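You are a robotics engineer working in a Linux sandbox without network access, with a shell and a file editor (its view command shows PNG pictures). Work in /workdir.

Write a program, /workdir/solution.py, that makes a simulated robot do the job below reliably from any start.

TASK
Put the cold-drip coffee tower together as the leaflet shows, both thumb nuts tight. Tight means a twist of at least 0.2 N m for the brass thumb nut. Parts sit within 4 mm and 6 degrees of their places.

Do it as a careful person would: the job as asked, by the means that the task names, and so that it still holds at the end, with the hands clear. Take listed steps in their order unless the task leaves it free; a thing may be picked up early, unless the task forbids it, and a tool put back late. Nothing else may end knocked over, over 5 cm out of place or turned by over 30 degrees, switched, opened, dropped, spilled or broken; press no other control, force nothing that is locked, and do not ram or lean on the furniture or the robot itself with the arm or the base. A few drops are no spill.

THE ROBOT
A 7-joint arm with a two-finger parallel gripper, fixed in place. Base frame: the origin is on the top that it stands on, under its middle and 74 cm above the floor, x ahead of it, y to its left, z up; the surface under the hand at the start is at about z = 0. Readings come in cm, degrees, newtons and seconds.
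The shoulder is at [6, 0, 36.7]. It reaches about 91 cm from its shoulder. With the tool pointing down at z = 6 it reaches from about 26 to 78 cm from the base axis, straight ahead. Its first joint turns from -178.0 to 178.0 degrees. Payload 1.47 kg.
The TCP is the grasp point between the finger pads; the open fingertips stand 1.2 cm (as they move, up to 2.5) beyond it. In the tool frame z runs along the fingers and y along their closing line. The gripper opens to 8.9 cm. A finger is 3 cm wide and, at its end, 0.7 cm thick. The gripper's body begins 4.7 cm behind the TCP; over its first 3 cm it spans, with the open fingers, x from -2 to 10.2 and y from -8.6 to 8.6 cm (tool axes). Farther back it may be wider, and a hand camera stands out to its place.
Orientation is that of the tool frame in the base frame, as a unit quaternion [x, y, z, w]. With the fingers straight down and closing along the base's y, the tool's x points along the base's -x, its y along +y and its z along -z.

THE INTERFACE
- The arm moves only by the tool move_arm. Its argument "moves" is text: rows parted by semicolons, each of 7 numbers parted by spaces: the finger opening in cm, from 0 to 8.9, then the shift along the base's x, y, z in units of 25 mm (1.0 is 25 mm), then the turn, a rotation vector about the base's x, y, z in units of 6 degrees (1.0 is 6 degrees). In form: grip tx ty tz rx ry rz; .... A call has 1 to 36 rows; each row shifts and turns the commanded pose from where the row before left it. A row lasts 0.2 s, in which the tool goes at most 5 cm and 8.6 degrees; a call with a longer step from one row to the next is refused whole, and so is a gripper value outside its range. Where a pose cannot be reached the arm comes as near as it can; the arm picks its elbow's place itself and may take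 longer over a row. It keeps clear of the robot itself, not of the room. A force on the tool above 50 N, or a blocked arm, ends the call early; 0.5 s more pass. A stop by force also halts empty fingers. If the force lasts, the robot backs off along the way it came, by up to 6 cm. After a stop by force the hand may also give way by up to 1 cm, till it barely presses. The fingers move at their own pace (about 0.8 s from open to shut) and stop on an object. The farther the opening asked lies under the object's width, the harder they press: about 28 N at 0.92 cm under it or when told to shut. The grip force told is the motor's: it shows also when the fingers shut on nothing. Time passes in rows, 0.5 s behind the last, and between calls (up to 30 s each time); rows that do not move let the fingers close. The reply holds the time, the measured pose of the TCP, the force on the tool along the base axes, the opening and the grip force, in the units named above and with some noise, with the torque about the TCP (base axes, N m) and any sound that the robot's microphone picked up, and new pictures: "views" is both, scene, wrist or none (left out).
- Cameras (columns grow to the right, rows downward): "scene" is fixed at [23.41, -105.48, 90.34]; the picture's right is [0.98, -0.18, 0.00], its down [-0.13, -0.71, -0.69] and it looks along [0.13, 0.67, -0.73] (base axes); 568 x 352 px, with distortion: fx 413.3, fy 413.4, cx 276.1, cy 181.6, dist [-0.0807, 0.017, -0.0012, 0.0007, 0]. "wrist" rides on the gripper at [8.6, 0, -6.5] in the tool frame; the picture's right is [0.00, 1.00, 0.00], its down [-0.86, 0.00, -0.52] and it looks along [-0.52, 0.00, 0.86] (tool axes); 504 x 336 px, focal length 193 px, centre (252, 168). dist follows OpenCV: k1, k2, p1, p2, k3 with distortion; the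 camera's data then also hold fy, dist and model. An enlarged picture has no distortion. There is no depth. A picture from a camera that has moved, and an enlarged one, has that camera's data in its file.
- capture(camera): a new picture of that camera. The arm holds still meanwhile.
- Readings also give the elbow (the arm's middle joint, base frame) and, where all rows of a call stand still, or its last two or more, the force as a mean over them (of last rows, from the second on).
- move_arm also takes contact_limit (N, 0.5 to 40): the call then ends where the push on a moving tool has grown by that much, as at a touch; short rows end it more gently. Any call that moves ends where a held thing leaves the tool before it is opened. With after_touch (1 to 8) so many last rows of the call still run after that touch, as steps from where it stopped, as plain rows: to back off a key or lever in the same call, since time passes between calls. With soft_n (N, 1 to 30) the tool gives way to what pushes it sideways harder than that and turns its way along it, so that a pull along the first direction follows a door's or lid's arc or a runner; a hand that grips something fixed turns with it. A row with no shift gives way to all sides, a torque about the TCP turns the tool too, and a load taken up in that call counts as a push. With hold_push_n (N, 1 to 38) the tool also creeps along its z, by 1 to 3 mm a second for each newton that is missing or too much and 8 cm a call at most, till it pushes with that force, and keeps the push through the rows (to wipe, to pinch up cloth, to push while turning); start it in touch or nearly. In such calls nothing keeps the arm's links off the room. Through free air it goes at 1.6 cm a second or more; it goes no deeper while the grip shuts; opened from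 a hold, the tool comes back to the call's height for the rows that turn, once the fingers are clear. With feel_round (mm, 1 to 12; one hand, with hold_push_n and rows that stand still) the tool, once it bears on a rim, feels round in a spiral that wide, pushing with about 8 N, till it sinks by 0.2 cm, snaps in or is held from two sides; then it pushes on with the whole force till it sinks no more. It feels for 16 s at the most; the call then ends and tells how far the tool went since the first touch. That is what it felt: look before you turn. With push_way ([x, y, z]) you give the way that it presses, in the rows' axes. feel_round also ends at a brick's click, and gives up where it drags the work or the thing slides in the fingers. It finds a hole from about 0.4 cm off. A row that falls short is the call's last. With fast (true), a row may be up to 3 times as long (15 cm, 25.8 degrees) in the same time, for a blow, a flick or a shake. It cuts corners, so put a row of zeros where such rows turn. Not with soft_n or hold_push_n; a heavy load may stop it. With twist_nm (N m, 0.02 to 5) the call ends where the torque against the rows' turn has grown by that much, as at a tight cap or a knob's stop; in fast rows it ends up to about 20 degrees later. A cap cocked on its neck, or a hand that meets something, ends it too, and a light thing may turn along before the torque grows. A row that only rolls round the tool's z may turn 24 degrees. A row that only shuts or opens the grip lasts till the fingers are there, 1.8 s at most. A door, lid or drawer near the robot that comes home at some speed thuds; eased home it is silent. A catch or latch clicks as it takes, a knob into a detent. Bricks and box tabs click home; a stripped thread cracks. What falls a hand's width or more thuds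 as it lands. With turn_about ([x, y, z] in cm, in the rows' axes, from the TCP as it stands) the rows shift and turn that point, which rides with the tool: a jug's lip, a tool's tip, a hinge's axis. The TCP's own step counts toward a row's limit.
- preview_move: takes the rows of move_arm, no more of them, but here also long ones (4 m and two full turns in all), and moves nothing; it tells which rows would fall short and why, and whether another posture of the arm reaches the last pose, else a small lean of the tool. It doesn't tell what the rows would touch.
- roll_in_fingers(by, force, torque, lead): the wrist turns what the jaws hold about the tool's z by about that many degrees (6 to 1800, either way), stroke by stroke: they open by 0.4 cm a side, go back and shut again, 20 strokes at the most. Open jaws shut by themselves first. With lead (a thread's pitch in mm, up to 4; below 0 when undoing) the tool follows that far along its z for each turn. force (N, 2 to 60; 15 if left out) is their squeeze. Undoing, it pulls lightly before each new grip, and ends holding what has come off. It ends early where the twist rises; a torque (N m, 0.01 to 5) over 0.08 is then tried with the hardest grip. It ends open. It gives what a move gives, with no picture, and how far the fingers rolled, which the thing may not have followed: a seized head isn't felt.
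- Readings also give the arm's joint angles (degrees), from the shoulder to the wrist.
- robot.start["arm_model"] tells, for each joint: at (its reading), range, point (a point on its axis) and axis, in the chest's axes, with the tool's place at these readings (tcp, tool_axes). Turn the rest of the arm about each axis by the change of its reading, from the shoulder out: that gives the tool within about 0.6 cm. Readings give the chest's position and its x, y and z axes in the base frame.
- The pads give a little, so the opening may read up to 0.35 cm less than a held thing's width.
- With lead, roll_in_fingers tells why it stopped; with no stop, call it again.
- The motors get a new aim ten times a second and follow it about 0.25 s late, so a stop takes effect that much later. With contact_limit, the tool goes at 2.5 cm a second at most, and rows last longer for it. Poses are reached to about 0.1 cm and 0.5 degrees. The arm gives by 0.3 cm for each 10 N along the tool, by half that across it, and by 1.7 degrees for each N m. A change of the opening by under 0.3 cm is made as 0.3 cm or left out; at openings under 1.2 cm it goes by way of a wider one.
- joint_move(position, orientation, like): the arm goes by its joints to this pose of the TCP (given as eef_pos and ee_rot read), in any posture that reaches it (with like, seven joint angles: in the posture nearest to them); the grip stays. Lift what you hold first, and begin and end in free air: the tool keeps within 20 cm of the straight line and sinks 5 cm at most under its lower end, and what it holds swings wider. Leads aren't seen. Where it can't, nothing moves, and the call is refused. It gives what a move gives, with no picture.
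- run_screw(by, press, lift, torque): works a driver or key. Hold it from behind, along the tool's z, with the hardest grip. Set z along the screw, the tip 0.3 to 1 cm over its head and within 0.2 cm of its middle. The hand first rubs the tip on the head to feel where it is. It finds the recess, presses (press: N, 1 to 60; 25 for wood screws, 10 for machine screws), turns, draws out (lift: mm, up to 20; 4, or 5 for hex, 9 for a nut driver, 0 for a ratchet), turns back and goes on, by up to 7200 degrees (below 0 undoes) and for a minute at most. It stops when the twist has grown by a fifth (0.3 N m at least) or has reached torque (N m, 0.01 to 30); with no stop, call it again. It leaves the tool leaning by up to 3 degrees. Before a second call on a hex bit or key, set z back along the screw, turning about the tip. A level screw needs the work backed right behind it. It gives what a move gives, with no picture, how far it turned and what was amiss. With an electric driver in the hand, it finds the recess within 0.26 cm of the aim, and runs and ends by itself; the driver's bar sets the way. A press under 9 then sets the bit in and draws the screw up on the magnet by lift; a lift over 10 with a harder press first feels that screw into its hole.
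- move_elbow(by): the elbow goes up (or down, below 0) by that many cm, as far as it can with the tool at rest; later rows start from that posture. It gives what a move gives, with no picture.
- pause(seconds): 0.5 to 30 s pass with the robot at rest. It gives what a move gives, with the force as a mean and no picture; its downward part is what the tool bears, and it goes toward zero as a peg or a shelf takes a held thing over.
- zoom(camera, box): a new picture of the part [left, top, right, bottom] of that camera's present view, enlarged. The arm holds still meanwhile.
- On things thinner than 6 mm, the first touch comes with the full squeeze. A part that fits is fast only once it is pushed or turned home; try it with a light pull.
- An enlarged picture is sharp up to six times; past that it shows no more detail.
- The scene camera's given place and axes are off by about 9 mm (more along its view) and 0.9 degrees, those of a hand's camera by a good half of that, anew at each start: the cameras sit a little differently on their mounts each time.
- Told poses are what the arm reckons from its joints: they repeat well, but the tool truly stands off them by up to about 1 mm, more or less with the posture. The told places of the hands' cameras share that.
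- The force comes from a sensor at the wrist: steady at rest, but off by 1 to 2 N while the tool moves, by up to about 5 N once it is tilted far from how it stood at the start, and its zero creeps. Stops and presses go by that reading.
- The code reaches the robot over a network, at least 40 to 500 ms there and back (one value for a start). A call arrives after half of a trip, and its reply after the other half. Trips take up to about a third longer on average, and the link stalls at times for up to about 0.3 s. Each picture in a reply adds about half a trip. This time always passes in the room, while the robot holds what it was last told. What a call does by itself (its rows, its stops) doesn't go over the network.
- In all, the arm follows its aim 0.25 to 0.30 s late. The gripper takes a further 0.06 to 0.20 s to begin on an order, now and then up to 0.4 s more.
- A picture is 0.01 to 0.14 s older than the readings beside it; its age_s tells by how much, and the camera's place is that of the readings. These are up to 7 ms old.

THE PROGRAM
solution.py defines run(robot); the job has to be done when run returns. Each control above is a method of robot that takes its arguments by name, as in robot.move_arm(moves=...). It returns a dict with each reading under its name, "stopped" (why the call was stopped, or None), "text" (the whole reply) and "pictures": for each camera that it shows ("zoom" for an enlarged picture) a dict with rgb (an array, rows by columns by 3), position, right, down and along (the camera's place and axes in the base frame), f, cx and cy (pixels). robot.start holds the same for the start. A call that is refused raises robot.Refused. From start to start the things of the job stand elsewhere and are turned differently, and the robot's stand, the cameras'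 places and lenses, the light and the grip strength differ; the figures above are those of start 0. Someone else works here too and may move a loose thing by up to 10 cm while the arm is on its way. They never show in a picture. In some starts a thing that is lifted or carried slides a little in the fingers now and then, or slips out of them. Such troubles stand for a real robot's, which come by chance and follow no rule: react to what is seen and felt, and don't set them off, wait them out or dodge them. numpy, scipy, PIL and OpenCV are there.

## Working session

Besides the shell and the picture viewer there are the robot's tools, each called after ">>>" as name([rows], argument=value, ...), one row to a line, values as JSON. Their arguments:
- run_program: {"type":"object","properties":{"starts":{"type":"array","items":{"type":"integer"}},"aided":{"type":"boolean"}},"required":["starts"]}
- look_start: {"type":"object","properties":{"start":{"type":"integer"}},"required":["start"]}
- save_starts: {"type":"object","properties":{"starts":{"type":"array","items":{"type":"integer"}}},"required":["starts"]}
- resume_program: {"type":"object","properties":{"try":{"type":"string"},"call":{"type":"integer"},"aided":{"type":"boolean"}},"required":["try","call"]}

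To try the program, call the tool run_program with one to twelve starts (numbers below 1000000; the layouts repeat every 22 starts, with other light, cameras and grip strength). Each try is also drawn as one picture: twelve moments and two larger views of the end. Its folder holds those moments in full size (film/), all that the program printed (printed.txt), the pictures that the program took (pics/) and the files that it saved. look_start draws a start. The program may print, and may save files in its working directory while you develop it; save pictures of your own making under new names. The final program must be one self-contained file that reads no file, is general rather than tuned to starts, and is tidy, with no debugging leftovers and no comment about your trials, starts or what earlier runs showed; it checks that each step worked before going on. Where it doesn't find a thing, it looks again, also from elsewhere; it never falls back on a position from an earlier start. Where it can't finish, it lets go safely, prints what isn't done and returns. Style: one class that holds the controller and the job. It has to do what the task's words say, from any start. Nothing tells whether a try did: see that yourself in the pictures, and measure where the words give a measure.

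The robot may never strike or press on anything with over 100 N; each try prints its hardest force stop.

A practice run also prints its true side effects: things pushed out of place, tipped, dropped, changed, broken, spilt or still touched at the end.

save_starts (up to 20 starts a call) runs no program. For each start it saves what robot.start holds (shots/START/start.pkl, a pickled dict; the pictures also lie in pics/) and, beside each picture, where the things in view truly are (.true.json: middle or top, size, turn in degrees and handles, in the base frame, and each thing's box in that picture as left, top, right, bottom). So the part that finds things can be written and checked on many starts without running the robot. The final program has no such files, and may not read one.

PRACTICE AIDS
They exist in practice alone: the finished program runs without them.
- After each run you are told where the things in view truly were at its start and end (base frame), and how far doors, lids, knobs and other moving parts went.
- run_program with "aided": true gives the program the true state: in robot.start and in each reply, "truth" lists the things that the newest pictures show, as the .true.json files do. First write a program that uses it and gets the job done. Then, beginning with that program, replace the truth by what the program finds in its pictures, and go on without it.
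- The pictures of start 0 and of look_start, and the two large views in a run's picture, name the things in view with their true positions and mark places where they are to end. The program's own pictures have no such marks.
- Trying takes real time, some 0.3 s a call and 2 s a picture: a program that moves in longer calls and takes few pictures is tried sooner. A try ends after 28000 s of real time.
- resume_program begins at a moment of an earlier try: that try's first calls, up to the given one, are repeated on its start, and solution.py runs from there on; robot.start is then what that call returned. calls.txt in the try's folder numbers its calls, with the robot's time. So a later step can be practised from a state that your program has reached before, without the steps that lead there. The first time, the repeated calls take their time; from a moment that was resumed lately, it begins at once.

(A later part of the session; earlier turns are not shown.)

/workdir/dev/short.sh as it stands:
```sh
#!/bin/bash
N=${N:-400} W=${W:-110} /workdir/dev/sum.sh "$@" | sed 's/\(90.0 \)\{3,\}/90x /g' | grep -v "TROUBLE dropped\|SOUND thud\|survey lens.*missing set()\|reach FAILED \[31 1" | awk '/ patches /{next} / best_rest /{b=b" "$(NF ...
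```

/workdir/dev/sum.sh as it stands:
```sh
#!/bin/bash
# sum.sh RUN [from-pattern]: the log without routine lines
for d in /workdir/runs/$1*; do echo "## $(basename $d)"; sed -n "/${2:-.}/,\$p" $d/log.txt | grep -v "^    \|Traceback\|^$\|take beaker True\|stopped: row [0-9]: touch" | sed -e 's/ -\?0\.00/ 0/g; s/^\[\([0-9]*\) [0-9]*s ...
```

>>> run_program(starts=[51,52,53,54,55,56,57,59,60,61,62,65], aided=false)

```text
start 51: the program ran to its end; ended at 1357 s after 586 calls; force stops 0; side effects: none; picture: runs/045_start51/film.png
truly, at the start (base frame, cm): coffee tower stand middle [48.3, -17.4, 12.1], turned 131.0 degrees; clear beaker middle [40.0, -35.9, 3.4], turned 29.0 degrees; dark shelf middle [75.1, -32.3, 0.7], turned 20.0 degrees; amber grounds cup middle [67.8, -18.0, 3.7], turned 139.0 degrees; coffee filter middle [72.3, -10.5, 3.0], turned 173.0 degrees; pale shelf middle [36.2, 2.4, 0.7], turned 133.0 degrees; blue water tank middle [60.9, -7.4, 4.6], turned -110.0 degrees; wooden tank lid middle [52.2, 1.6, 1.0], turned -42.0 degrees; brass drip valve middle [30.2, 17.3, 0.7], turned 84.0 degrees; brass thumb nut middle [47.1, -31.7, 0.8], turned -83.0 degrees; brass thumb nut middle [32.4, -20.3, 0.8], turned 114.0 degrees; wooden valve holder middle [43.5, 12.4, 2.0], turned 140.0 degrees
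truly, at the end (base frame, cm): coffee tower stand middle [48.3, -17.3, 12.1], turned 131.0 degrees; clear beaker middle [48.3, -17.4, 5.8], turned 51.0 degrees; dark shelf middle [48.3, -17.4, 12.1], turned 131.0 degrees; amber grounds cup middle [48.3, -17.3, 13.9], turned 137.0 degrees; coffee filter middle [48.2, -17.4, 16.2], turned 171.0 degrees; pale shelf middle [48.3, -17.4, 22.1], turned 130.0 degrees; blue water tank middle [48.3, -17.4, 24.8], turned -125.0 degrees; wooden tank lid middle [48.2, -17.4, 29.7], turned -44.0 degrees; brass drip valve middle [48.3, -17.4, 27.8], turned -35.0 degrees; brass thumb nut middle [52.7, -22.5, 23.6], turned -151.0 degrees; brass thumb nut middle [43.8, -12.2, 23.6], turned 94.0 degrees
The tower is together and both nuts are tight.

start 52: the program ran to its end; ended at 1577 s after 878 calls; force stops 0; side effects: none; picture: runs/045_start52/film.png
truly, at the start (base frame, cm): coffee tower stand middle [41.7, 23.5, 12.1], turned 89.0 degrees; clear beaker middle [55.2, 14.4, 3.4], turned -53.0 degrees; dark shelf middle [71.8, 18.2, 0.7], turned -15.0 degrees; amber grounds cup middle [81.5, 29.1, 3.7], turned 118.0 degrees; coffee filter middle [70.6, 28.6, 3.0], turned -118.0 degrees; pale shelf middle [22.2, 15.0, 0.7], turned 165.0 degrees; blue water tank middle [55.8, 27.3, 4.6], turned -80.0 degrees; wooden tank lid middle [26.2, 29.7, 1.0], turned -114.0 degrees; brass drip valve middle [14.0, 30.3, 0.7], turned -44.0 degrees; brass thumb nut middle [51.7, 38.8, 0.8], turned -84.0 degrees; brass thumb nut middle [39.3, 41.7, 0.8], turned 87.0 degrees; wooden valve holder middle [22.0, 39.5, 2.0], turned -175.0 degrees; tall bamboo post middle [-12.5, 25.5, 9.4], turned -175.0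 degrees; red strainer middle [-11.0, 36.5, 2.5], turned -180.0 degrees
truly, at the end (base frame, cm): coffee tower stand middle [41.6, 23.5, 12.1], turned 90.0 degrees; clear beaker middle [41.6, 23.4, 5.8], turned -35.0 degrees; dark shelf middle [41.6, 23.6, 12.1], turned -90.0 degrees; amber grounds cup middle [41.5, 23.6, 13.9], turned -128.0 degrees; coffee filter middle [41.7, 23.6, 16.2], turned -124.0 degrees; pale shelf middle [41.7, 23.5, 22.1], turned 90.0 degrees; blue water tank middle [41.7, 23.5, 24.8], turned -73.0 degrees; wooden tank lid middle [41.7, 23.4, 29.7], turned -168.0 degrees; brass drip valve middle [41.6, 23.5, 27.8], turned 57.0 degrees; brass thumb nut middle [41.6, 30.3, 23.6], turned 25.0 degrees; brass thumb nut middle [41.6, 16.7, 23.6], turned 51.0 degrees
Trying again: the dark shelf slipped out of the fingers.
Trying again: the dark shelf does not go into its seat.
The tower is together and both nuts are tight.

start 53: the program ran to its end; ended at 1368 s after 661 calls; force stops 0; side effects: none; picture: runs/045_start53/film.png
truly, at the start (base frame, cm): coffee tower stand middle [45.6, 26.0, 12.1], turned -176.0 degrees; clear beaker middle [84.6, 26.3, 3.4], turned -32.0 degrees; dark shelf middle [65.4, 20.4, 0.7], turned -53.0 degrees; amber grounds cup middle [72.5, 37.1, 3.7], turned 24.0 degrees; coffee filter middle [47.5, 40.2, 3.0], turned 13.0 degrees; pale shelf middle [22.9, 24.1, 0.7], turned 178.0 degrees; blue water tank middle [33.6, 44.7, 4.6], turned 3.0 degrees; wooden tank lid middle [10.4, 40.8, 1.0], turned 23.0 degrees; brass drip valve middle [26.3, 34.8, 0.7], turned 131.0 degrees; brass thumb nut middle [41.4, 14.1, 0.8], turned 41.0 degrees; brass thumb nut middle [50.5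, 12.3, 0.8], turned -30.0 degrees; wooden valve holder middle [22.0, 39.5, 2.0], turned -175.0 degrees
truly, at the end (base frame, cm): coffee tower stand middle [45.6, 26.0, 12.1], turned -176.0 degrees; clear beaker middle [45.7, 26.1, 5.8], turned 68.0 degrees; dark shelf middle [45.6, 26.0, 12.1], turned 4.0 degrees; amber grounds cup middle [45.6, 26.1, 13.9], turned 28.0 degrees; coffee filter middle [45.6, 26.1, 16.2], turned 5.0 degrees; pale shelf middle [45.5, 26.0, 22.1], turned -177.0 degrees; blue water tank middle [45.6, 25.9, 24.8], turned -6.0 degrees; wooden tank lid middle [45.6, 26.0, 29.7], turned 26.0 degrees; brass drip valve middle [45.5, 26.0, 27.8], turned -120.0 degrees; brass thumb nut middle [52.4, 26.5, 23.6], turned 28.0 degrees; brass thumb nut middle [38.8, 25.6, 23.6], turned -69.0 degrees
The tower is together and both nuts are tight.

start 54: the program ran to its end; ended at 1494 s after 630 calls; force stops 0; side effects: none; picture: runs/045_start54/film.png
truly, at the start (base frame, cm): coffee tower stand middle [45.8, 17.1, 12.1], turned 16.0 degrees; clear beaker middle [53.6, 35.2, 3.4], turned 10.0 degrees; dark shelf middle [73.8, 23.0, 0.7], turned -21.0 degrees; amber grounds cup middle [71.2, 33.5, 3.7], turned 13.0 degrees; coffee filter middle [65.8, 7.0, 3.0], turned 17.0 degrees; pale shelf middle [20.8, 14.4, 0.7], turned -180.0 degrees; blue water tank middle [42.3, 33.1, 4.6], turned -85.0 degrees; wooden tank lid middle [8.9, 34.9, 1.0], turned 16.0 degrees; brass drip valve middle [38.4, 41.6, 0.7], turned 52.0 degrees; brass thumb nut middle [67.9, 41.9, 0.8], turned -17.0 degrees; brass thumb nut middle [29.9, 35.1, 0.8], turned 44.0 degrees; wooden valve holder middle [22.0, 39.5, 2.0], turned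 -175.0 degrees
truly, at the end (base frame, cm): coffee tower stand middle [45.8, 17.1, 12.1], turned 16.0 degrees; clear beaker middle [45.9, 17.1, 5.8], turned 26.0 degrees; dark shelf middle [45.9, 17.1, 12.1], turned 16.0 degrees; amber grounds cup middle [45.8, 17.2, 13.9], turned 28.0 degrees; pale shelf middle [45.9, 17.2, 22.1], turned 16.0 degrees; blue water tank middle [45.8, 17.2, 24.8], turned -105.0 degrees; wooden tank lid middle [45.8, 17.1, 29.7], turned 43.0 degrees; brass drip valve middle [45.8, 17.1, 27.8], turned -11.0 degrees; brass thumb nut middle [52.4, 19.0, 23.6], turned -55.0 degrees
The tower is together and both nuts are tight.

start 55: the program ran to its end; ended at 1335 s after 672 calls; force stops 0; side effects: none; picture: runs/045_start55/film.png
truly, at the start (base frame, cm): coffee tower stand middle [46.9, 13.2, 12.1], turned -103.0 degrees; clear beaker middle [51.1, 32.0, 3.4], turned 126.0 degrees; dark shelf middle [76.1, 22.4, 0.7], turned 169.0 degrees; amber grounds cup middle [73.8, 35.2, 3.7], turned -39.0 degrees; coffee filter middle [54.3, 42.8, 3.0], turned -157.0 degrees; pale shelf middle [24.3, 17.0, 0.7], turned -179.0 degrees; blue water tank middle [34.1, 33.7, 4.6], turned -169.0 degrees; wooden tank lid middle [10.0, 27.7, 1.0], turned 86.0 degrees; brass drip valve middle [31.6, 43.0, 0.7], turned 65.0 degrees; brass thumb nut middle [47.7, 41.0, 0.8], turned 92.0 degrees; brass thumb nut middle [41.6, 31.0, 0.8], turned 23.0 degrees; wooden valve holder middle [22.0, 39.5, 2.0], turned -175.0 degrees
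truly, at the end (base frame, cm): coffee tower stand middle [46.9, 13.1, 12.1], turned -103.0 degrees; clear beaker middle [46.9, 13.1, 5.8], turned 131.0 degrees; dark shelf middle [46.9, 13.2, 12.1], turned -103.0 degrees; amber grounds cup middle [46.9, 13.2, 13.9], turned 36.0 degrees; coffee filter middle [47.0, 13.1, 16.2], turned -164.0 degrees; pale shelf middle [46.9, 13.1, 22.1], turned 77.0 degrees; blue water tank middle [47.0, 13.1, 24.8], turned 161.0 degrees; wooden tank lid middle [46.9, 13.1, 29.7], turned 19.0 degrees; brass drip valve middle [46.9, 13.1, 27.8], turned -130.0 degrees; brass thumb nut middle [45.3, 6.5, 23.6], turned 53.0 degrees; brass thumb nut middle [48.4, 19.7, 23.6], turned 32.0 degrees; wooden valve holder middle [22.0, 39.5, 2.0], turned -175.0 degrees
The tower is together and both nuts are tight.

start 56: the program ran to its end; ended at 1553 s after 659 calls; force stops 0; side effects: none; picture: runs/045_start56/film.png
truly, at the start (base frame, cm): coffee tower stand middle [10.4, -28.1, 12.1], turned 6.0 degrees; clear beaker middle [37.0, -28.5, 3.4], turned -97.0 degrees; dark shelf middle [14.5, -58.4, 0.7], turned 71.0 degrees; amber grounds cup middle [18.3, -42.6, 3.7], turned -176.0 degrees; coffee filter middle [27.8, -52.3, 3.0], turned 62.0 degrees; pale shelf middle [26.5, -21.4, 0.7], turned -91.0 degrees; blue water tank middle [31.0, -6.5, 4.6], turned -91.0 degrees; wooden tank lid middle [27.4, 10.2, 1.0], turned -151.0 degrees; brass drip valve middle [35.6, -14.7, 0.7], turned 70.0 degrees; brass thumb nut middle [34.3, -20.9, 0.8], turned -37.0 degrees; brass thumb nut middle [33.8, -40.5, 0.8], turned -78.0 degrees; leaflet middle [-4.6, -69.1, 13.3], turned 90.0 degrees
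truly, at the end (base frame, cm): coffee tower stand middle [10.4, -28.0, 12.1], turned 7.0 degrees; clear beaker middle [10.4, -28.0, 5.8], turned -55.0 degrees; dark shelf middle [10.4, -28.1, 12.1], turned 7.0 degrees; amber grounds cup middle [10.5, -28.0, 13.9], turned -132.0 degrees; pale shelf middle [10.4, -28.1, 22.1], turned -173.0 degrees; blue water tank middle [10.3, -28.0, 24.8], turned -156.0 degrees; wooden tank lid middle [10.4, -28.0, 29.7], turned -153.0 degrees; brass drip valve middle [10.4, -28.0, 27.8], turned -158.0 degrees; brass thumb nut middle [17.2, -27.2, 23.6], turned -100.0 degrees; brass thumb nut middle [3.7, -28.8, 23.6], turned -32.0 degrees
Trying again: the tank slipped out of the fingers.
The tower is together and both nuts are tight.

start 57: the program ran to its end; ended at 1421 s after 605 calls; force stops 0; side effects: none; picture: runs/045_start57/film.png
truly, at the start (base frame, cm): coffee tower stand middle [41.2, -12.0, 12.1], turned 130.0 degrees; clear beaker middle [54.3, -32.7, 3.4], turned 43.0 degrees; dark shelf middle [59.2, -25.3, 0.7], turned 140.0 degrees; amber grounds cup middle [58.9, 5.1, 3.7], turned -21.0 degrees; coffee filter middle [71.0, -21.0, 3.0], turned -3.0 degrees; pale shelf middle [25.4, 12.4, 0.7], turned 140.0 degrees; blue water tank middle [36.0, 14.8, 4.6], turned -11.0 degrees; wooden tank lid middle [28.6, 31.4, 1.0], turned -24.0 degrees; brass drip valve middle [42.0, 25.2, 0.8], turned -131.0 degrees; brass thumb nut middle [28.4, -3.3, 0.8], turned 6.0 degrees; brass thumb nut middle [43.0, 11.6, 0.8], turned 28.0 degrees; wooden valve holder middle [39.9, 22.9, 2.0], turned 139.0 degrees
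truly, at the end (base frame, cm): coffee tower stand middle [41.2, -12.0, 12.1], turned 130.0 degrees; clear beaker middle [41.2, -12.1, 5.8], turned 53.0 degrees; dark shelf middle [41.2, -12.1, 12.1], turned 130.0 degrees; amber grounds cup middle [41.3, -12.0, 13.9], turned -11.0 degrees; coffee filter middle [41.2, -12.0, 16.2], turned 55.0 degrees; pale shelf middle [41.2, -12.0, 22.1], turned 130.0 degrees; blue water tank middle [41.3, -12.0, 24.8], turned -49.0 degrees; wooden tank lid middle [41.2, -12.0, 29.7], turned -63.0 degrees; brass drip valve middle [41.2, -11.9, 27.9], turned -113.0 degrees; brass thumb nut middle [36.9, -6.8, 23.6], turned -99.0 degrees; brass thumb nut middle [45.6, -17.2, 23.6], turned -5.0 degrees
The tower is together and both nuts are tight.

start 59: the program ran to its end; ended at 2533 s after 1273 calls; force stops 0; side effects: drip valve on the floor; picture: runs/045_start59/film.png
truly, at the start (base frame, cm): coffee tower stand middle [45.9, 4.3, 12.1], turned -159.0 degrees; clear beaker middle [68.9, 18.4, 3.4], turned 30.0 degrees; dark shelf middle [79.8, 8.8, 0.7], turned -108.0 degrees; amber grounds cup middle [48.6, 20.5, 3.7], turned 19.0 degrees; coffee filter middle [59.8, 18.7, 3.0], turned 22.0 degrees; pale shelf middle [23.0, -1.5, 0.7], turned 159.0 degrees; blue water tank middle [28.0, 15.3, 4.6], turned -129.0 degrees; wooden tank lid middle [17.9, 12.5, 1.0], turned 81.0 degrees; brass drip valve middle [41.4, 20.6, 0.7], turned 161.0 degrees; brass thumb nut middle [25.1, 25.3, 0.8], turned 15.0 degrees; brass thumb nut middle [66.6, 9.4, 0.8], turned 166.0 degrees; wooden valve holder middle [17.0, 24.5, 2.0], turned -175.0 degrees
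truly, at the end (base frame, cm): coffee tower stand middle [46.1, 4.9, 12.1], turned -164.0 degrees; clear beaker middle [46.1, 4.9, 5.8], turned -9.0 degrees; dark shelf middle [46.2, 4.9, 12.1], turned -164.0 degrees; amber grounds cup middle [46.3, 4.9, 13.9], turned -28.0 degrees; coffee filter middle [46.3, 4.8, 16.2], turned 14.0 degrees; pale shelf middle [46.2, 4.9, 22.1], turned -164.0 degrees; blue water tank middle [46.2, 4.9, 24.8], turned -172.0 degrees; wooden tank lid middle [46.2, 5.0, 29.7], turned 70.0 degrees; brass thumb nut middle [39.6, 3.1, 23.6], turned 24.0 degrees; brass thumb nut middle [52.7, 6.8, 23.6], turned 140.0 degrees
Trying again: the dark shelf does not go into its seat.
Trying again: the valve slipped out of the fingers.
Trying again: the valve was not found.
Trying again: the valve was not found.
Trying again: the valve was not found.
Trying again: the valve was not found.
Trying again: the valve was not found.
Trying again: the valve was not found.
Trying again: the valve was not found.
Giving up: the valve could not be fitted.
Not done: valve.

start 60: the program ran to its end; ended at 1557 s after 714 calls; force stops 0; side effects: none; picture: runs/045_start60/film.png
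truly, at the start (base frame, cm): coffee tower stand middle [53.6, 25.5, 12.1], turned -85.0 degrees; clear beaker middle [82.0, 36.6, 3.4], turned 175.0 degrees; dark shelf middle [72.6, 24.5, 0.7], turned -160.0 degrees; amber grounds cup middle [50.8, 41.5, 3.7], turned -9.0 degrees; coffee filter middle [54.1, 7.8, 3.0], turned 10.0 degrees; pale shelf middle [31.4, 9.6, 0.7], turned -163.0 degrees; blue water tank middle [12.1, 27.6, 4.6], turned -174.0 degrees; wooden tank lid middle [24.4, 25.2, 1.0], turned 9.0 degrees; brass drip valve middle [35.2, 22.2, 0.7], turned 53.0 degrees; brass thumb nut middle [41.9, 41.0, 0.8], turned 9.0 degrees; brass thumb nut middle [62.5, 41.4, 0.8], turned 31.0 degrees; wooden valve holder middle [22.0, 39.5, 2.0], turned -175.0 degrees; red strainer middle [-11.0, 36.5, 2.5], turned 180.0 degrees; tall bamboo post middle [-12.5, 25.5, 9.4], turned -175.0 degrees
truly, at the end (base frame, cm): coffee tower stand middle [53.5, 25.5, 12.1], turned -85.0 degrees; clear beaker middle [53.5, 25.5, 5.8], turned 92.0 degrees; dark shelf middle [53.5, 25.6, 12.1], turned -85.0 degrees; amber grounds cup middle [53.5, 25.6, 13.9], turned -94.0 degrees; coffee filter middle [53.6, 25.6, 16.2], turned 57.0 degrees; pale shelf middle [53.6, 25.6, 22.1], turned -85.0 degrees; blue water tank middle [53.6, 25.6, 24.8], turned 137.0 degrees; wooden tank lid middle [53.6, 25.6, 29.7], turned 79.0 degrees; brass drip valve middle [53.5, 25.5, 27.8], turned 20.0 degrees; brass thumb nut middle [52.9, 32.3, 23.6], turned -11.0 degrees; brass thumb nut middle [54.1, 18.7, 23.6], turned 82.0 degrees
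The tower is together and both nuts are tight.

start 61: the program ran to its end; ended at 1648 s after 659 calls; force stops 0; side effects: none; picture: runs/045_start61/film.png
truly, at the start (base frame, cm): coffee tower stand middle [45.7, -14.9, 12.1], turned 107.0 degrees; clear beaker middle [74.3, -35.4, 3.4], turned -110.0 degrees; dark shelf middle [64.6, -31.9, 0.7], turned -133.0 degrees; amber grounds cup middle [58.9, -6.2, 3.7], turned 83.0 degrees; coffee filter middle [29.5, -26.9, 3.0], turned 82.0 degrees; pale shelf middle [20.5, -12.0, 0.7], turned 142.0 degrees; blue water tank middle [36.1, 5.2, 4.6], turned -45.0 degrees; wooden tank lid middle [23.0, 7.8, 1.0], turned 91.0 degrees; brass drip valve middle [18.4, 23.2, 0.7], turned -109.0 degrees; brass thumb nut middle [29.4, -2.2, 0.8], turned 175.0 degrees; brass thumb nut middle [50.4, 1.5, 0.8], turned 148.0 degrees; wooden valve holder middle [32.9, 15.9, 2.0], turned 140.0 degrees
truly, at the end (base frame, cm): coffee tower stand middle [45.7, -14.9, 12.1], turned 107.0 degrees; clear beaker middle [45.7, -14.9, 5.8], turned -147.0 degrees; dark shelf middle [45.8, -14.9, 12.1], turned 107.0 degrees; amber grounds cup middle [45.8, -14.9, 13.9], turned 70.0 degrees; pale shelf middle [45.8, -14.9, 22.1], turned 107.0 degrees; blue water tank middle [45.8, -14.9, 24.8], turned -81.0 degrees; wooden tank lid middle [45.9, -14.9, 29.7], turned 138.0 degrees; brass drip valve middle [46.0, -14.9, 27.8], turned 164.0 degrees; brass thumb nut middle [43.7, -8.4, 23.6], turned 39.0 degrees; brass thumb nut middle [47.7, -21.4, 23.6], turned -177.0 degrees
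The tower is together and both nuts are tight.

start 62: the program ran to its end; ended at 1424 s after 742 calls; force stops 0; side effects: none; picture: runs/045_start62/film.png
truly, at the start (base frame, cm): coffee tower stand middle [39.6, -6.3, 12.1], turned 66.0 degrees; clear beaker middle [71.6, -14.2, 3.4], turned 87.0 degrees; dark shelf middle [52.4, -24.5, 0.7], turned -60.0 degrees; amber grounds cup middle [59.6, -13.5, 3.7], turned 131.0 degrees; coffee filter middle [58.8, 1.0, 3.0], turned 67.0 degrees; pale shelf middle [20.5, 16.2, 0.7], turned 115.0 degrees; blue water tank middle [35.1, 9.8, 4.6], turned -132.0 degrees; wooden tank lid middle [25.2, 29.5, 1.0], turned -152.0 degrees; brass drip valve middle [41.1, 19.1, 0.7], turned 154.0 degrees; brass thumb nut middle [62.0, -34.8, 0.8], turned 82.0 degrees; brass thumb nut middle [43.4, 11.1, 0.8], turned -58.0 degrees; wooden valve holder middle [32.9, 23.0, 2.0], turned 140.0 degrees
truly, at the end (base frame, cm): coffee tower stand middle [39.5, -6.3, 12.1], turned 66.0 degrees; clear beaker middle [39.4, -6.2, 5.8], turned -171.0 degrees; dark shelf middle [39.5, -6.2, 12.1], turned 66.0 degrees; amber grounds cup middle [39.3, -6.2, 13.9], turned 28.0 degrees; pale shelf middle [39.6, -6.3, 22.1], turned 66.0 degrees; blue water tank middle [39.6, -6.3, 24.8], turned -150.0 degrees; wooden tank lid middle [39.5, -6.3, 29.7], turned -170.0 degrees; brass drip valve middle [39.5, -6.3, 27.8], turned -75.0 degrees; brass thumb nut middle [42.3, 0.0, 23.6], turned 58.0 degrees; brass thumb nut middle [36.8, -12.5, 23.6], turned -81.0 degrees
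Trying again: the dark shelf can't be put in its seat as it is held.
Trying again: the dark shelf slipped out of the fingers.
Trying again: the cup slipped out of the fingers.
The tower is together and both nuts are tight.

start 65: the program ran to its end; ended at 1401 s after 675 calls; force stops 0; side effects: none; picture: runs/045_start65/film.png
truly, at the start (base frame, cm): coffee tower stand middle [43.4, -9.4, 12.1], turned 136.0 degrees; clear beaker middle [77.3, -33.5, 3.4], turned -89.0 degrees; dark shelf middle [57.7, -26.0, 0.7], turned 136.0 degrees; amber grounds cup middle [76.0, -18.0, 3.7], turned -98.0 degrees; coffee filter middle [53.5, 1.4, 3.0], turned 83.0 degrees; pale shelf middle [30.4, -20.3, 0.7], turned 130.0 degrees; blue water tank middle [43.3, 10.2, 4.6], turned 94.0 degrees; wooden tank lid middle [30.2, 14.4, 1.0], turned 124.0 degrees; brass drip valve middle [28.3, -1.6, 0.7], turned -72.0 degrees; brass thumb nut middle [65.5, -21.1, 0.8], turned -19.0 degrees; brass thumb nut middle [25.2, 29.3, 0.8], turned 38.0 degrees; wooden valve holder middle [36.4, 19.5, 2.0], turned 140.0 degrees
truly, at the end (base frame, cm): coffee tower stand middle [43.4, -9.5, 12.1], turned 136.0 degrees; clear beaker middle [43.4, -9.4, 5.8], turned -97.0 degrees; dark shelf middle [43.4, -9.5, 12.1], turned 136.0 degrees; amber grounds cup middle [43.5, -9.4, 13.9], turned -94.0 degrees; pale shelf middle [43.5, -9.5, 22.1], turned 136.0 degrees; blue water tank middle [43.5, -9.5, 24.8], turned 62.0 degrees; wooden tank lid middle [43.4, -9.5, 29.7], turned -124.0 degrees; brass drip valve middle [43.4, -9.4, 27.8], turned 60.0 degrees; brass thumb nut middle [48.3, -14.2, 23.6], turned -10.0 degrees
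Trying again: the valve slipped out of the fingers.
The tower is together and both nuts are tight.
```

```bash
cd /workdir; H=60 dev/short.sh 045_start59 | cut -c1-170 | head -50; cat > dev/raw.sh <<'E'
#!/bin/bash
# raw.sh RUN from to
sed -n "$2,$3p" /workdir/runs/$1/raw.txt | python3 -c "
import sys,re
for l in sys.stdin:
    l=re.sub(r'(\d+\.\d)\d+',r'\1',l); l=re.sub(r\"'(${DROP:-moment|like|orientation|joint angles|position})': \[[^\]]*\],? ?\",'',l); l=re.sub(r\"[{}']|gripper_|contact_|eef_\",'',l); print(l[:${W:-170}].rstrip())
"
E
chmod +x dev/raw.sh; for r in runs/045*; do grep -n "left the tool" $r/raw.txt | cut -d: -f1 | while read n; do echo -n "$r: "; W=150 dev/raw.sh $(basename $r) $n $n; done; done
```

```text
## 045_start59
56=beaker 92=darkshelf 
      g[72
123 measure_held q0.86 [0.27 0.02 0.20 0 2.71 0] w5.6
143 measure_held q0.98 [1.40 -0.03 1.28 0 12.48 0] w5.6
230 align [0.12 0 -0.02 0.56 -0.38 0.14]
266 align [-0.01 0 0.19 -0.49 0.64 0.18]
285 align [0.08 0.01 0.08 -0.37 0.06 0.19]
308 TROUBLE the dark shelf does not go into its seat [53 7 29]
308 insert tries 14
333 relocate dark shelf [67.8 20.5 0.0] tilt 0
333 put_aside dark shelf at [65 18 0]
352 inspect stand True q0.95 [0.22 0.65 -4.81]
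365=cup 398=filter 440=paleshelf 
466 measure_held q0.93 [0.16 0.01 0.44 0 -0.07 0] w5.6
471 measure_held q0.98 [0.29 0 0.44 0 1.94 0] w5.6
491=nut1 90x 1.0T 45.0 610=nut2 90x 1.0T 45.0 727=tank 
740 inspect tank False q0.16 [0.00 0 0]
741 take tank False F0.0
748 inspect tank False q0.08 [0.00 0 0]
760 relocate tank [27.2 23.2 0.0] tilt 0
760 take tank False F0.0
793=lid 825=valve 
841   stopped: joint_move the held thing left the tool [43.35, 22.32, 15.11]
841 TROUBLE the valve slipped out of the fingers [43 22 15]
854 relocate valve [64.2 -20.1 0.2] tilt 49
      g[59
862 inspect valve False q0.40 [0.00 0 0]
916 TROUBLE the valve was not found [7 31 38]
969 TROUBLE the valve was not found [7 31 38]
976 relocate valve [40.4 38.7 0.2] tilt 80
983 inspect valve False q0.20 [0.00 0 0]
990 relocate valve [48.3 -17.6 0.2] tilt 49
990 take valve False F0.1
997 inspect valve False q0.07 [0.00 0 0]
1050 TROUBLE the valve was not found [7 31 38]
1105 TROUBLE the valve was not found [7 31 38]
1160 TROUBLE the valve was not found [7 31 38]
1273 END ['beaker', 'dark shelf', 'cup', 'filter', 'pale shelf', 'nut 1', 'nut 2', 'tank', 'lid'] t 2532.9
runs/045_start52: 105 joint_move  time: 181.1, pos: [67.9, 22.0, 19.4], force: [0.2, 1.2, 2.9], width: 4.4, force: 0.1, stopped: the held thing left the tool; the comma
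runs/045_start56: 507 move_arm moves: 8 rows  4.6 0.0 0.0 0.4 0.0 0.0 0.0 time: 1339.3, pos: [30.9, -6.5, 15.4], force: [-0.6, -0.6, -0.3], width: 4.6, force: 0.1, stop
runs/045_start59: 841 joint_move  time: 1815.0, pos: [43.3, 22.3, 15.1], force: [0.5, -0.5, -0.2], width: 0.9, force: 0.0, stopped: the held thing left the tool; the co
runs/045_start62: 141 move_arm moves: 8 rows  4.4 0.0 0.0 0.4 0.0 0.0 0.0 time: 214.4, pos: [53.7, -25.5, 9.3], force: [0.1, -0.6, -0.3], width: 4.3, force: 0.1, stoppe
runs/045_start62: 208 move_arm moves: 8 rows  3.8 0.0 0.0 0.4 0.0 0.0 0.0 time: 305.3, pos: [59.5, -13.5, 13.5], force: [-0.7, 0.1, -0.1], width: 3.7, force: 0.0, stopp
runs/045_start65: 615 move_arm moves: 8 rows  1.0 0.0 0.0 0.4 0.0 0.0 0.0 time: 1321.3, pos: [34.0, 7.4, 7.3], force: [0.3, 0.1, -1.4], width: 0.9, force: 0.2, stopped:
```

View /workdir/runs/045_start59/film.png

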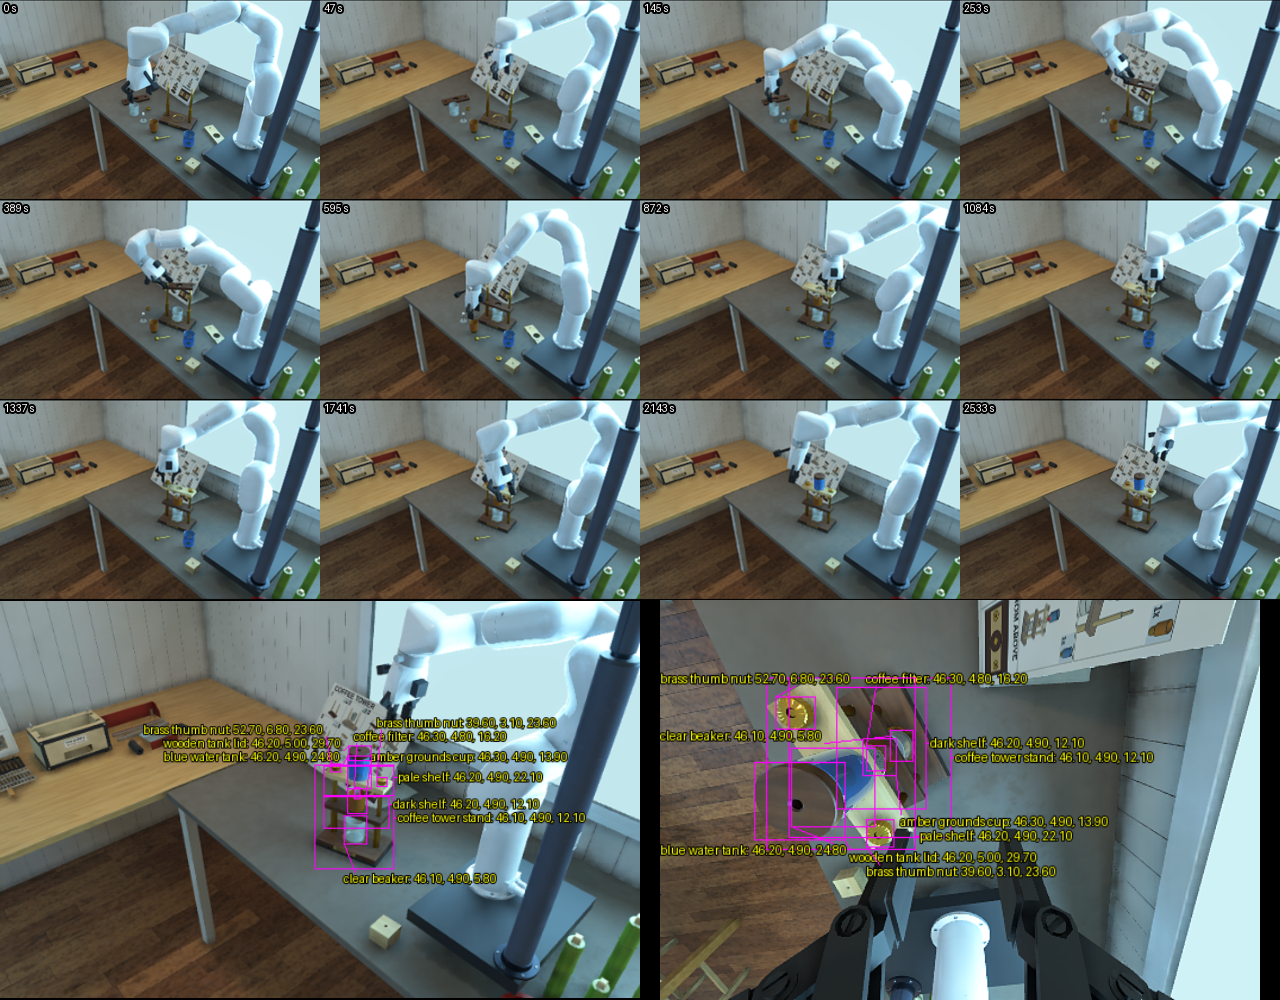

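```bash
cd /workdir && DROP='moment|like|joint angles|contact_force' W=210 dev/raw.sh 045_start59 834 842; echo; W=150 dev/raw.sh 045_start59 112 165 | grep -v "pause\|zoom\|preview" | cut -c1-150;  H=30 dev/short.sh 045_start52 | cut -c1-170 | head -24;  H=30 dev/short.sh 045_start62 | cut -c1-170 | head -24
```

```text
587 move_arm moves: 19 rows  3.9 0.0 -0.0 0.0 -0.0 -0.0 0.7 time: 1118.7, pos: [39.5, 2.9, 25.8], width: 3.7, force: 0.0,
588 roll_in_fingers by: 90, lead: 1.2, torque: 0.2 time: 1126.6, pos: [39.5, 3.0, 25.8], width: 4.0, force: 0.1,  time: 1126.6
pos: [39.5, 3.0, 25.8]
ee_rot: [0.9, -0.3, -0.0, 0.0]
force: [0.4, 0.0, -0.4]
mean force: [0.4, 0.0, -0.4]
moment: [0.0, 0.0, -0.0]
width: 4.0
force: 0.1

112 joint_move  time: 227.9, pos: [48.2, 5.0, 30.2], force: [-0.1, -0.1, -0.9], width: 5.6, force: 27.6,
118 joint_move  time: 235.1, pos: [48.2, 5.0, 34.2], force: [0.0, 0.1, -1.0], width: 5.6, force: 27.6,
119 joint_move  time: 236.5, pos: [52.4, 6.6, 34.2], force: [-0.1, 0.1, -1.0], width: 5.6, force: 27.7,
120 joint_move  time: 237.8, pos: [52.4, 6.7, 29.2], force: [0.0, 0.1, -0.8], width: 5.6, force: 28.1,
121 move_arm moves: 2 rows  4.4 0.0 0.0 -0.2 -0.0 -0.0 0.0 time: 239.3, pos: [52.4, 6.7, 27.7], force: [-0.2, -0.1, -0.8], width: 5.6, force: 28.0,
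124 move_arm moves: 1 rows 4.4 0.0 0.0 0.0 -0.1 0.4 -0.0 time: 242.7, pos: [52.5, 6.7, 27.8], force: [-0.2, -0.2, -0.3], width: 5.6, force: 27.4,
127 move_arm moves: 1 rows 4.4 -0.0 0.0 -0.0 0.0 0.0 0.0 time: 246.1, pos: [52.5, 6.7, 27.8], force: [-0.2, -0.2, -1.0], width: 5.6, force: 27.7,
130 move_arm moves: 1 rows 4.4 -0.0 0.0 -0.0 0.0 0.0 0.0 time: 249.4, pos: [52.4, 6.7, 27.7], force: [0.0, -0.1, -1.0], width: 5.6, force: 27.4,
133 move_arm moves: 1 rows 4.4 0.0 0.0 0.0 0.0 0.0 0.0 time: 252.7, pos: [52.4, 6.7, 27.7], force: [-0.1, -0.1, -0.9], width: 5.6, force: 28.5,
136 move_arm moves: 1 rows 4.4 0.0 0.0 0.0 0.0 0.0 0.0 time: 256.1, pos: [52.5, 6.7, 27.7], force: [0.1, -0.1, -1.0], width: 5.6, force: 27.5,
139 move_arm moves: 28 rows  4.4 0.0 0.0 -0.0 0.0 0.0 0.0, limit: 3.5 time: 264.2, pos: [52.5, 6.8, 24.3], force: [-0.1, -0.2, 0.3], width: 5.6, force
140 move_arm moves: 1 rows 4.4 0.0 0.0 0.2 0.0 0.0 0.0 time: 265.4, pos: [52.5, 6.7, 24.9], force: [-0.3, -0.2, -1.2], width: 5.6, force: 28.4,
144 move_arm moves: 3 rows  4.4 0.0 0.0 0.0 -0.2 0.6 -0.0 time: 270.2, pos: [53.0, 6.8, 25.1], force: [-6.6, -1.8, -0.5], width: 5.6, force: 27.4,
147 move_arm moves: 1 rows 4.4 0.0 0.0 0.0 0.0 0.0 0.0 time: 273.4, pos: [53.0, 6.8, 25.1], force: [-8.4, -2.8, -0.9], width: 5.6, force: 28.1,
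150 move_arm moves: 1 rows 4.4 0.0 0.0 0.0 0.0 0.0 0.0 time: 276.7, pos: [53.1, 6.9, 25.2], force: [-7.6, -4.7, -2.3], width: 5.6, force: 27.9,
153 move_arm moves: 33 rows  4.4 0.0 0.0 -0.0 0.0 0.0 0.0, limit: 7 time: 282.5, pos: [53.0, 6.9, 23.7], force: [-2.7, -0.8, -0.7], width: 5.6, force:
154 move_arm moves: 1 rows 4.4 0.0 0.0 0.2 0.0 0.0 0.0 time: 283.6, pos: [53.0, 6.9, 24.3], force: [-3.1, -1.3, -2.1], width: 5.6, force: 28.1,
157 move_arm moves: 1 rows 4.4 0.0 0.0 0.0 0.0 -0.1 0.0 time: 286.9, pos: [53.0, 6.9, 24.3], force: [-8.8, -1.3, -2.7], width: 5.6, force: 28.5,
160 move_arm moves: 1 rows 4.4 0.0 0.0 0.0 0.0 -0.0 0.0 time: 290.1, pos: [53.1, 6.9, 24.4], force: [-8.9, -1.9, -0.6], width: 5.6, force: 27.7,
163 move_arm moves: 1 rows 4.4 0.0 0.0 -0.0 0.0 0.0 0.0 time: 293.5, pos: [53.2, 6.9, 24.4], force: [-8.0, -4.8, -1.3], width: 5.6, force: 27.3,
## 045_start52
52=beaker 88=darkshelf 
105   stopped: joint_move the held thing left the tool [67.9, 22.04, 19.45]
105 TROUBLE the dark shelf slipped out of the fingers [68 22 19]
117 relocate dark shelf [69.7 20.6 0.0] tilt 0
148 measure_held q0.98 [0.07 0 0.57 0 5.88 0] w5.62
232 align [-0.12 -0.05 -0.04 -0.09 0.34 0]
251 align [-0.07 -0.09 -0.05 -0.13 0.52 -0.04]
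270 align [-0.00 -0.13 -0.01 -0.54 0.34 -0.18]
349 TROUBLE the dark shelf does not go into its seat [42 26 29]
349 insert tries 14
360 put_aside dark shelf at [56 16 0]
402=cup 
      g21
443 review cup True q0.76 [-0.10 -0.17 -0.07 -1.98 0.46 0]
443=filter 
465 inspect cup True q0.66 [0.01 0.11 0]
479=paleshelf 516=nut1 90x 1.0T 45.0 637=nut2 90x 10.0T 45.0 760=tank 798=lid 
819 inspect tank True q0.67 [0.01 0.03 0]
835=valve 
      g[28
878 END ['beaker', 'dark shelf', 'cup', 'filter', 'pale shelf', 'nut 1', 'nut 2', 'tank', 'lid', 'valve'] t 15
## 045_start62
62=beaker 96=darkshelf 
118 measure_held q0.94 [0.04 0 0.27 0 2.59 0] w5.59
118 TROUBLE the dark shelf can't be put in its seat as it is held [50 -8 30]
125   stopped: row 7: touch [53.87, -25.6, 2.58]
127 put_aside dark shelf at [52 -28 0]
141   stopped: row 8: the held thing left the tool [53.75, -25.58, 9.3]
141 TROUBLE the dark shelf slipped out of the fingers [54 -26 9]
153 relocate dark shelf [53.5 -25.2 0.0] tilt 0
179 measure_held q0.95 [0.04 0 0.32 0 3.19 0] w5.59
192=cup 
208   stopped: row 8: the held thing left the tool [59.58, -13.52, 13.52]
208 TROUBLE the cup slipped out of the fingers [60 -14 14]
     q0.82t90 
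230 relocate cup [59.5 -16.3 2.5] tilt 90
255 measure_held q0.84 [-0.03 -0.02 0.09 0 -1.17 0] w4.91
263 measure_held q0.66 [0.27 -0.11 -0.14 0 -0.68 0] w4.91
267 measure_held q0.63 [0.04 -0.02 -0.05 0 -0.18 0] w4.91
287 insert tries 3
289 review cup True q0.69 [-0.22 0.05 0.07 0.56 1.32 0]
289=filter 
314 measure_held q0.93 [0.10 -0.02 0.25 0 -0.02 0] w1.35
328=paleshelf 
347 reach FAILED [24 -8 30 29 -8 75]
```

```bash
cd /workdir && cat > dev/raw.sh <<'E'
#!/bin/bash
# raw.sh RUN from to
awk -v a=$2 -v b=$3 '$1+0>=a && $1+0<=b && $2 ~ /^(move_arm|joint_move|roll_in_fingers)$/' /workdir/runs/$1/raw.txt | python3 -c "
import sys,re
for l in sys.stdin:
    l=re.sub(r'(\d+\.\d\d)\d+',r'\1',l); l=re.sub(r\"'(${DROP:-moment|like|orientation|joint angles|position})': \[[^\]]*\],? ?\",'',l); l=re.sub(r\"'(time|gripper_force)': [0-9.]*,? ?\",'',l); l=re.sub(r\"[{}',:]|gripper_|contact_|eef_|move_arm|moves|rows\",'',l); print(l[:${W:-170}].rstrip())
"
E
DROP='moment|like|joint angles|contact_force' W=210 dev/raw.sh 045_start59 832 842; echo;  W=130 dev/raw.sh 045_start52 125 215; grep -E "^\[(1[2-9][0-9]|2[0-1][0-9]) " runs/045_start52/log.txt | cut -c1-120
```

```text
833   1  4.20 0.05 0.02 -0.19 -0.02 -0.00 0.02 pos [43.03 24.37 9.64] width 4.17
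834   14   4.20 -0.00 0.00 -0.18 -0.00 -0.00 0.00 limit 5 pos [42.96 24.42 3.01] width 4.17
837   1  1.00 0.00 0.00 0.00 0.00 0.00 0.00 pos [42.95 24.42 3.03] width 2.17
840   8   1.00 0.00 0.00 0.40 0.00 0.00 0.00 pos [42.91 24.36 10.0] width 2.17
841 joint_move position [39.32 12.35 42.42] orientation [0.76 0.37 -0.46 0.23] pos [43.35 22.32 15.11] width 0.91 stopped the held thing left the tool; the commanded pose is now the measured one
842 joint_move position [37.77 12.10 34.00] orientation [0.98 0.18 0.06 -0.01] pos [37.7 12.05 34.01] width 0.91

125   1  7.60 0.03 0.00 -0.19 0.00 -0.00 0.02 pos [67.24 20.02 8.96] force [-0.3 -0.3 -0.2] width 7.6
126   14   7.60 -0.00 -0.00 -0.18 0.00 0.00 0.00 limit 5 pos [67.13 19.98 2.34] force [-0.3 -0.1 0.2] width 7.6
129   1  4.40 0.00 0.00 0.00 0.00 0.00 0.00 pos [67.16 19.93 2.36] force [-0.1 -0.4 0.1] width 5.62
132   8   4.40 0.00 0.00 0.40 0.00 0.00 0.00 pos [67.18 20.0 9.33] force [-0.2 -0.5 -0.8] width 5.62
133 joint_move  pos [67.16 19.95 16.26] force [-0.6 0.1 -1.1] width 5.62
134 joint_move  pos [56.29 24.83 16.31] force [-0.1 -0.1 -0.9] width 5.62
135 joint_move  pos [56.26 24.89 29.55] force [-0.3 -0.1 -0.5] width 5.62
136 joint_move  pos [51.62 26.07 29.59] force [-0.5 0.2 -1.2] width 5.62
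142 joint_move  pos [51.63 26.06 33.6] force [-0.1 -0.5 -0.8] width 5.62
143 joint_move  pos [41.63 26.18 33.59] force [0.0 -0.1 -0.9] width 5.62
144 joint_move  pos [41.65 26.11 28.6] force [-0.4 0.0 -0.9] width 5.62
145   2   4.40 0.00 0.01 -0.28 -0.00 0.00 0.00 pos [41.66 26.24 27.17] force [-0.5 -0.2 -0.5] width 5.62
149   2   4.40 -0.00 0.04 0.05 -0.48 0.01 0.00 pos [41.71 26.48 27.48] force [-0.3 -0.2 -1.0] width 5.62
152   28   4.40 0.00 0.00 -0.06 0.00 0.00 0.00 limit 3.5 pos [41.68 26.44 23.29] force [-0.7 -0.3 -0.8] width 5.62
153   28   4.40 0.00 0.00 -0.06 0.00 0.00 0.00 limit 3.5 pos [41.63 26.41 19.05] force [0.9 0.7 -1.2] width 5.62
154   28   4.40 0.00 0.00 -0.06 0.00 0.00 0.00 limit 3.5 pos [41.66 26.41 17.47] force [1.3 1.0 -1.5] width 5.62 stopped "stopped
155   1  4.40 0.00 0.00 0.24 0.00 0.00 0.00 pos [41.63 26.44 18.06] force [0.7 -1.4 -0.8] width 5.62
158   1  4.40 0.02 0.00 0.00 0.00 0.00 0.00 pos [41.64 26.43 18.03] force [0.1 -0.1 -0.9] width 5.62
161   1  4.40 0.02 0.00 0.00 0.00 0.00 0.00 pos [41.76 26.45 18.07] force [-1.6 -1.3 -1.0] width 5.62
164   22   4.40 0.00 0.00 -0.05 0.00 0.00 0.00 limit 7 pos [41.71 26.43 17.85] force [-0.4 -1.0 -0.9] width 5.62 stopped "stopped
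165   1  4.40 0.00 0.00 0.24 0.00 0.00 0.00 pos [41.76 26.48 18.52] force [-0.6 -0.1 -0.5] width 5.62
168   1  4.40 0.02 -0.00 -0.01 0.00 0.00 0.00 pos [41.74 26.48 18.48] force [-0.3 0.2 -0.7] width 5.62
171   1  4.40 0.02 -0.00 -0.01 0.00 0.00 0.00 pos [41.77 26.46 18.43] force [-2.9 0.4 0.0] width 5.62
174   24   4.40 0.00 0.00 -0.05 0.00 0.00 0.00 limit 7 pos [41.78 26.41 17.9] force [-1.0 0.1 -1.0] width 5.62 stopped "stopped in
175   1  4.40 0.00 0.00 0.24 0.00 0.00 0.00 pos [41.76 26.49 18.46] force [-2.7 0.0 -2.1] width 5.62
178   1  4.40 -0.01 0.02 0.03 0.00 0.00 0.00 pos [41.76 26.49 18.49] force [-3.0 -0.8 -2.0] width 5.62
181   25   4.40 0.00 0.00 -0.05 0.00 0.00 0.00 limit 7 pos [41.78 26.49 18.15] force [-1.1 -0.1 -0.9] width 5.62 stopped "stopped
182   1  4.40 0.00 0.00 0.24 0.00 0.00 0.00 pos [41.78 26.5 18.72] force [-2.7 -1.1 -1.3] width 5.62
185   1  4.40 -0.05 0.00 0.00 0.00 0.00 0.00 pos [41.67 26.51 18.84] force [0.1 -0.8 -0.9] width 5.62
188   1  4.40 -0.04 -0.00 0.00 0.00 0.00 0.00 pos [41.61 26.5 18.73] force [1.3 -1.5 -1.0] width 5.62
191   26   4.40 0.00 0.00 -0.05 0.00 0.00 0.00 limit 7 pos [41.64 26.43 17.86] force [2.7 -2.7 -1.3] width 5.62 stopped "stopped i
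192   1  4.40 0.00 0.00 0.24 0.00 0.00 0.00 pos [41.61 26.51 18.37] force [2.8 -0.9 -2.4] width 5.62
195   1  4.40 -0.00 -0.04 0.03 0.00 0.00 0.00 pos [41.63 26.47 18.53] force [3.0 -0.2 -1.9] width 5.62
198   1  4.40 -0.00 -0.03 -0.02 0.00 0.00 0.00 pos [41.62 26.42 18.57] force [3.6 1.4 -1.6] width 5.62
201   25   4.40 0.00 0.00 -0.05 0.00 0.00 0.00 limit 7 pos [41.61 26.4 17.54] force [4.4 1.0 -3.0] width 5.62 stopped "stopped in
202   1  4.40 0.00 0.00 0.24 0.00 0.00 0.00 pos [41.61 26.41 18.11] force [4.5 1.2 -3.0] width 5.62
205   1  4.40 0.03 -0.02 0.01 0.00 0.00 0.00 pos [41.62 26.41 18.25] force [3.5 2.5 -2.6] width 5.62
208   1  4.40 0.03 -0.02 -0.04 0.00 0.00 0.00 pos [41.63 26.4 18.25] force [2.0 3.2 -1.0] width 5.62
211   1  4.40 0.03 -0.02 -0.02 0.00 0.00 0.00 pos [41.67 26.39 18.1] force [-0.3 3.1 0.1] width 5.62
214   22   4.40 0.00 0.00 -0.05 0.00 0.00 0.00 limit 7 pos [41.67 26.37 17.34] force [0.0 2.7 -1.4] width 5.62 stopped "stopped in
215   1  4.40 0.00 0.00 0.24 0.00 0.00 0.00 pos [41.65 26.36 17.86] force [0.3 6.4 -3.8] width 5.62
[148 524s] measure_held q0.98 [0.07 0.00 0.57 -0.00 5.88 -0.00] w5.62
```

```bash
cd /workdir && ls runs/045_start59/fit | grep darkshelf | head -12 | tr '\n' ' '; cat dev/fv.py; grep -E "^\[(9[0-9]|1[0-4][0-9]) " runs/045_start59/log.txt | cut -c1-140
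```

```text
0100_darkshelf.pkl 0105_darkshelf.pkl 0108_darkshelf.pkl 0117_darkshelf.pkl 0123_darkshelf.pkl 0126_darkshelf.pkl 0129_darkshelf.pkl 0132_darkshelf.pkl 0135_darkshelf.pkl 0138_darkshelf.pkl 0142_darkshelf.pkl 0143_darkshelf.pkl import sys; sys.path.insert(0,'/workdir/dev')
from vt import *
def loadfit(f):
    d=Record(**pickle.load(open(f,'rb'))); v=new(); v.__dict__.update(d.state)
    for w in d.views: w.image=cv2.imdecode(w.image,1).astype(np.float32)
    return v,d
if __name__=='__main__':
    run=sys.argv[1]; ims=[]; lab=[]
    for n in sys.argv[4:]:
        for f in sorted(glob.glob(f'/workdir/runs/{run}/fit/{int(n):04d}_*')):
            v,d=loadfit(f); ims.append(draw(v,d.views[-1],[(d.name,d.place)],1.5)); lab.append(f'{n} {d.name} {d.share:.2f}')
    mont(ims,'/workdir/v/a.png',int(sys.argv[2]),float(sys.argv[3])/1.5,lab)
[92 468s] ===== dark shelf t 191.3
[92 471s] choose_grasp dark shelf cost 9.3 3s pick [72 2 3 38 -14 -110] w5.6 grip [6.8 0.0 2.9]
[123 516s] measure_held q0.86 [0.27 0.02 0.20 -0.00 2.71 -0.00] w5.6
[143 545s] measure_held q0.98 [1.40 -0.03 1.28 -0.00 12.48 0.00] w5.6
```

```bash
cd /workdir && rm -f v/a.png; python3 dev/fv.py 045_start59 3 1 108 117 123 138 142 143
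```

```text
(no output)
```

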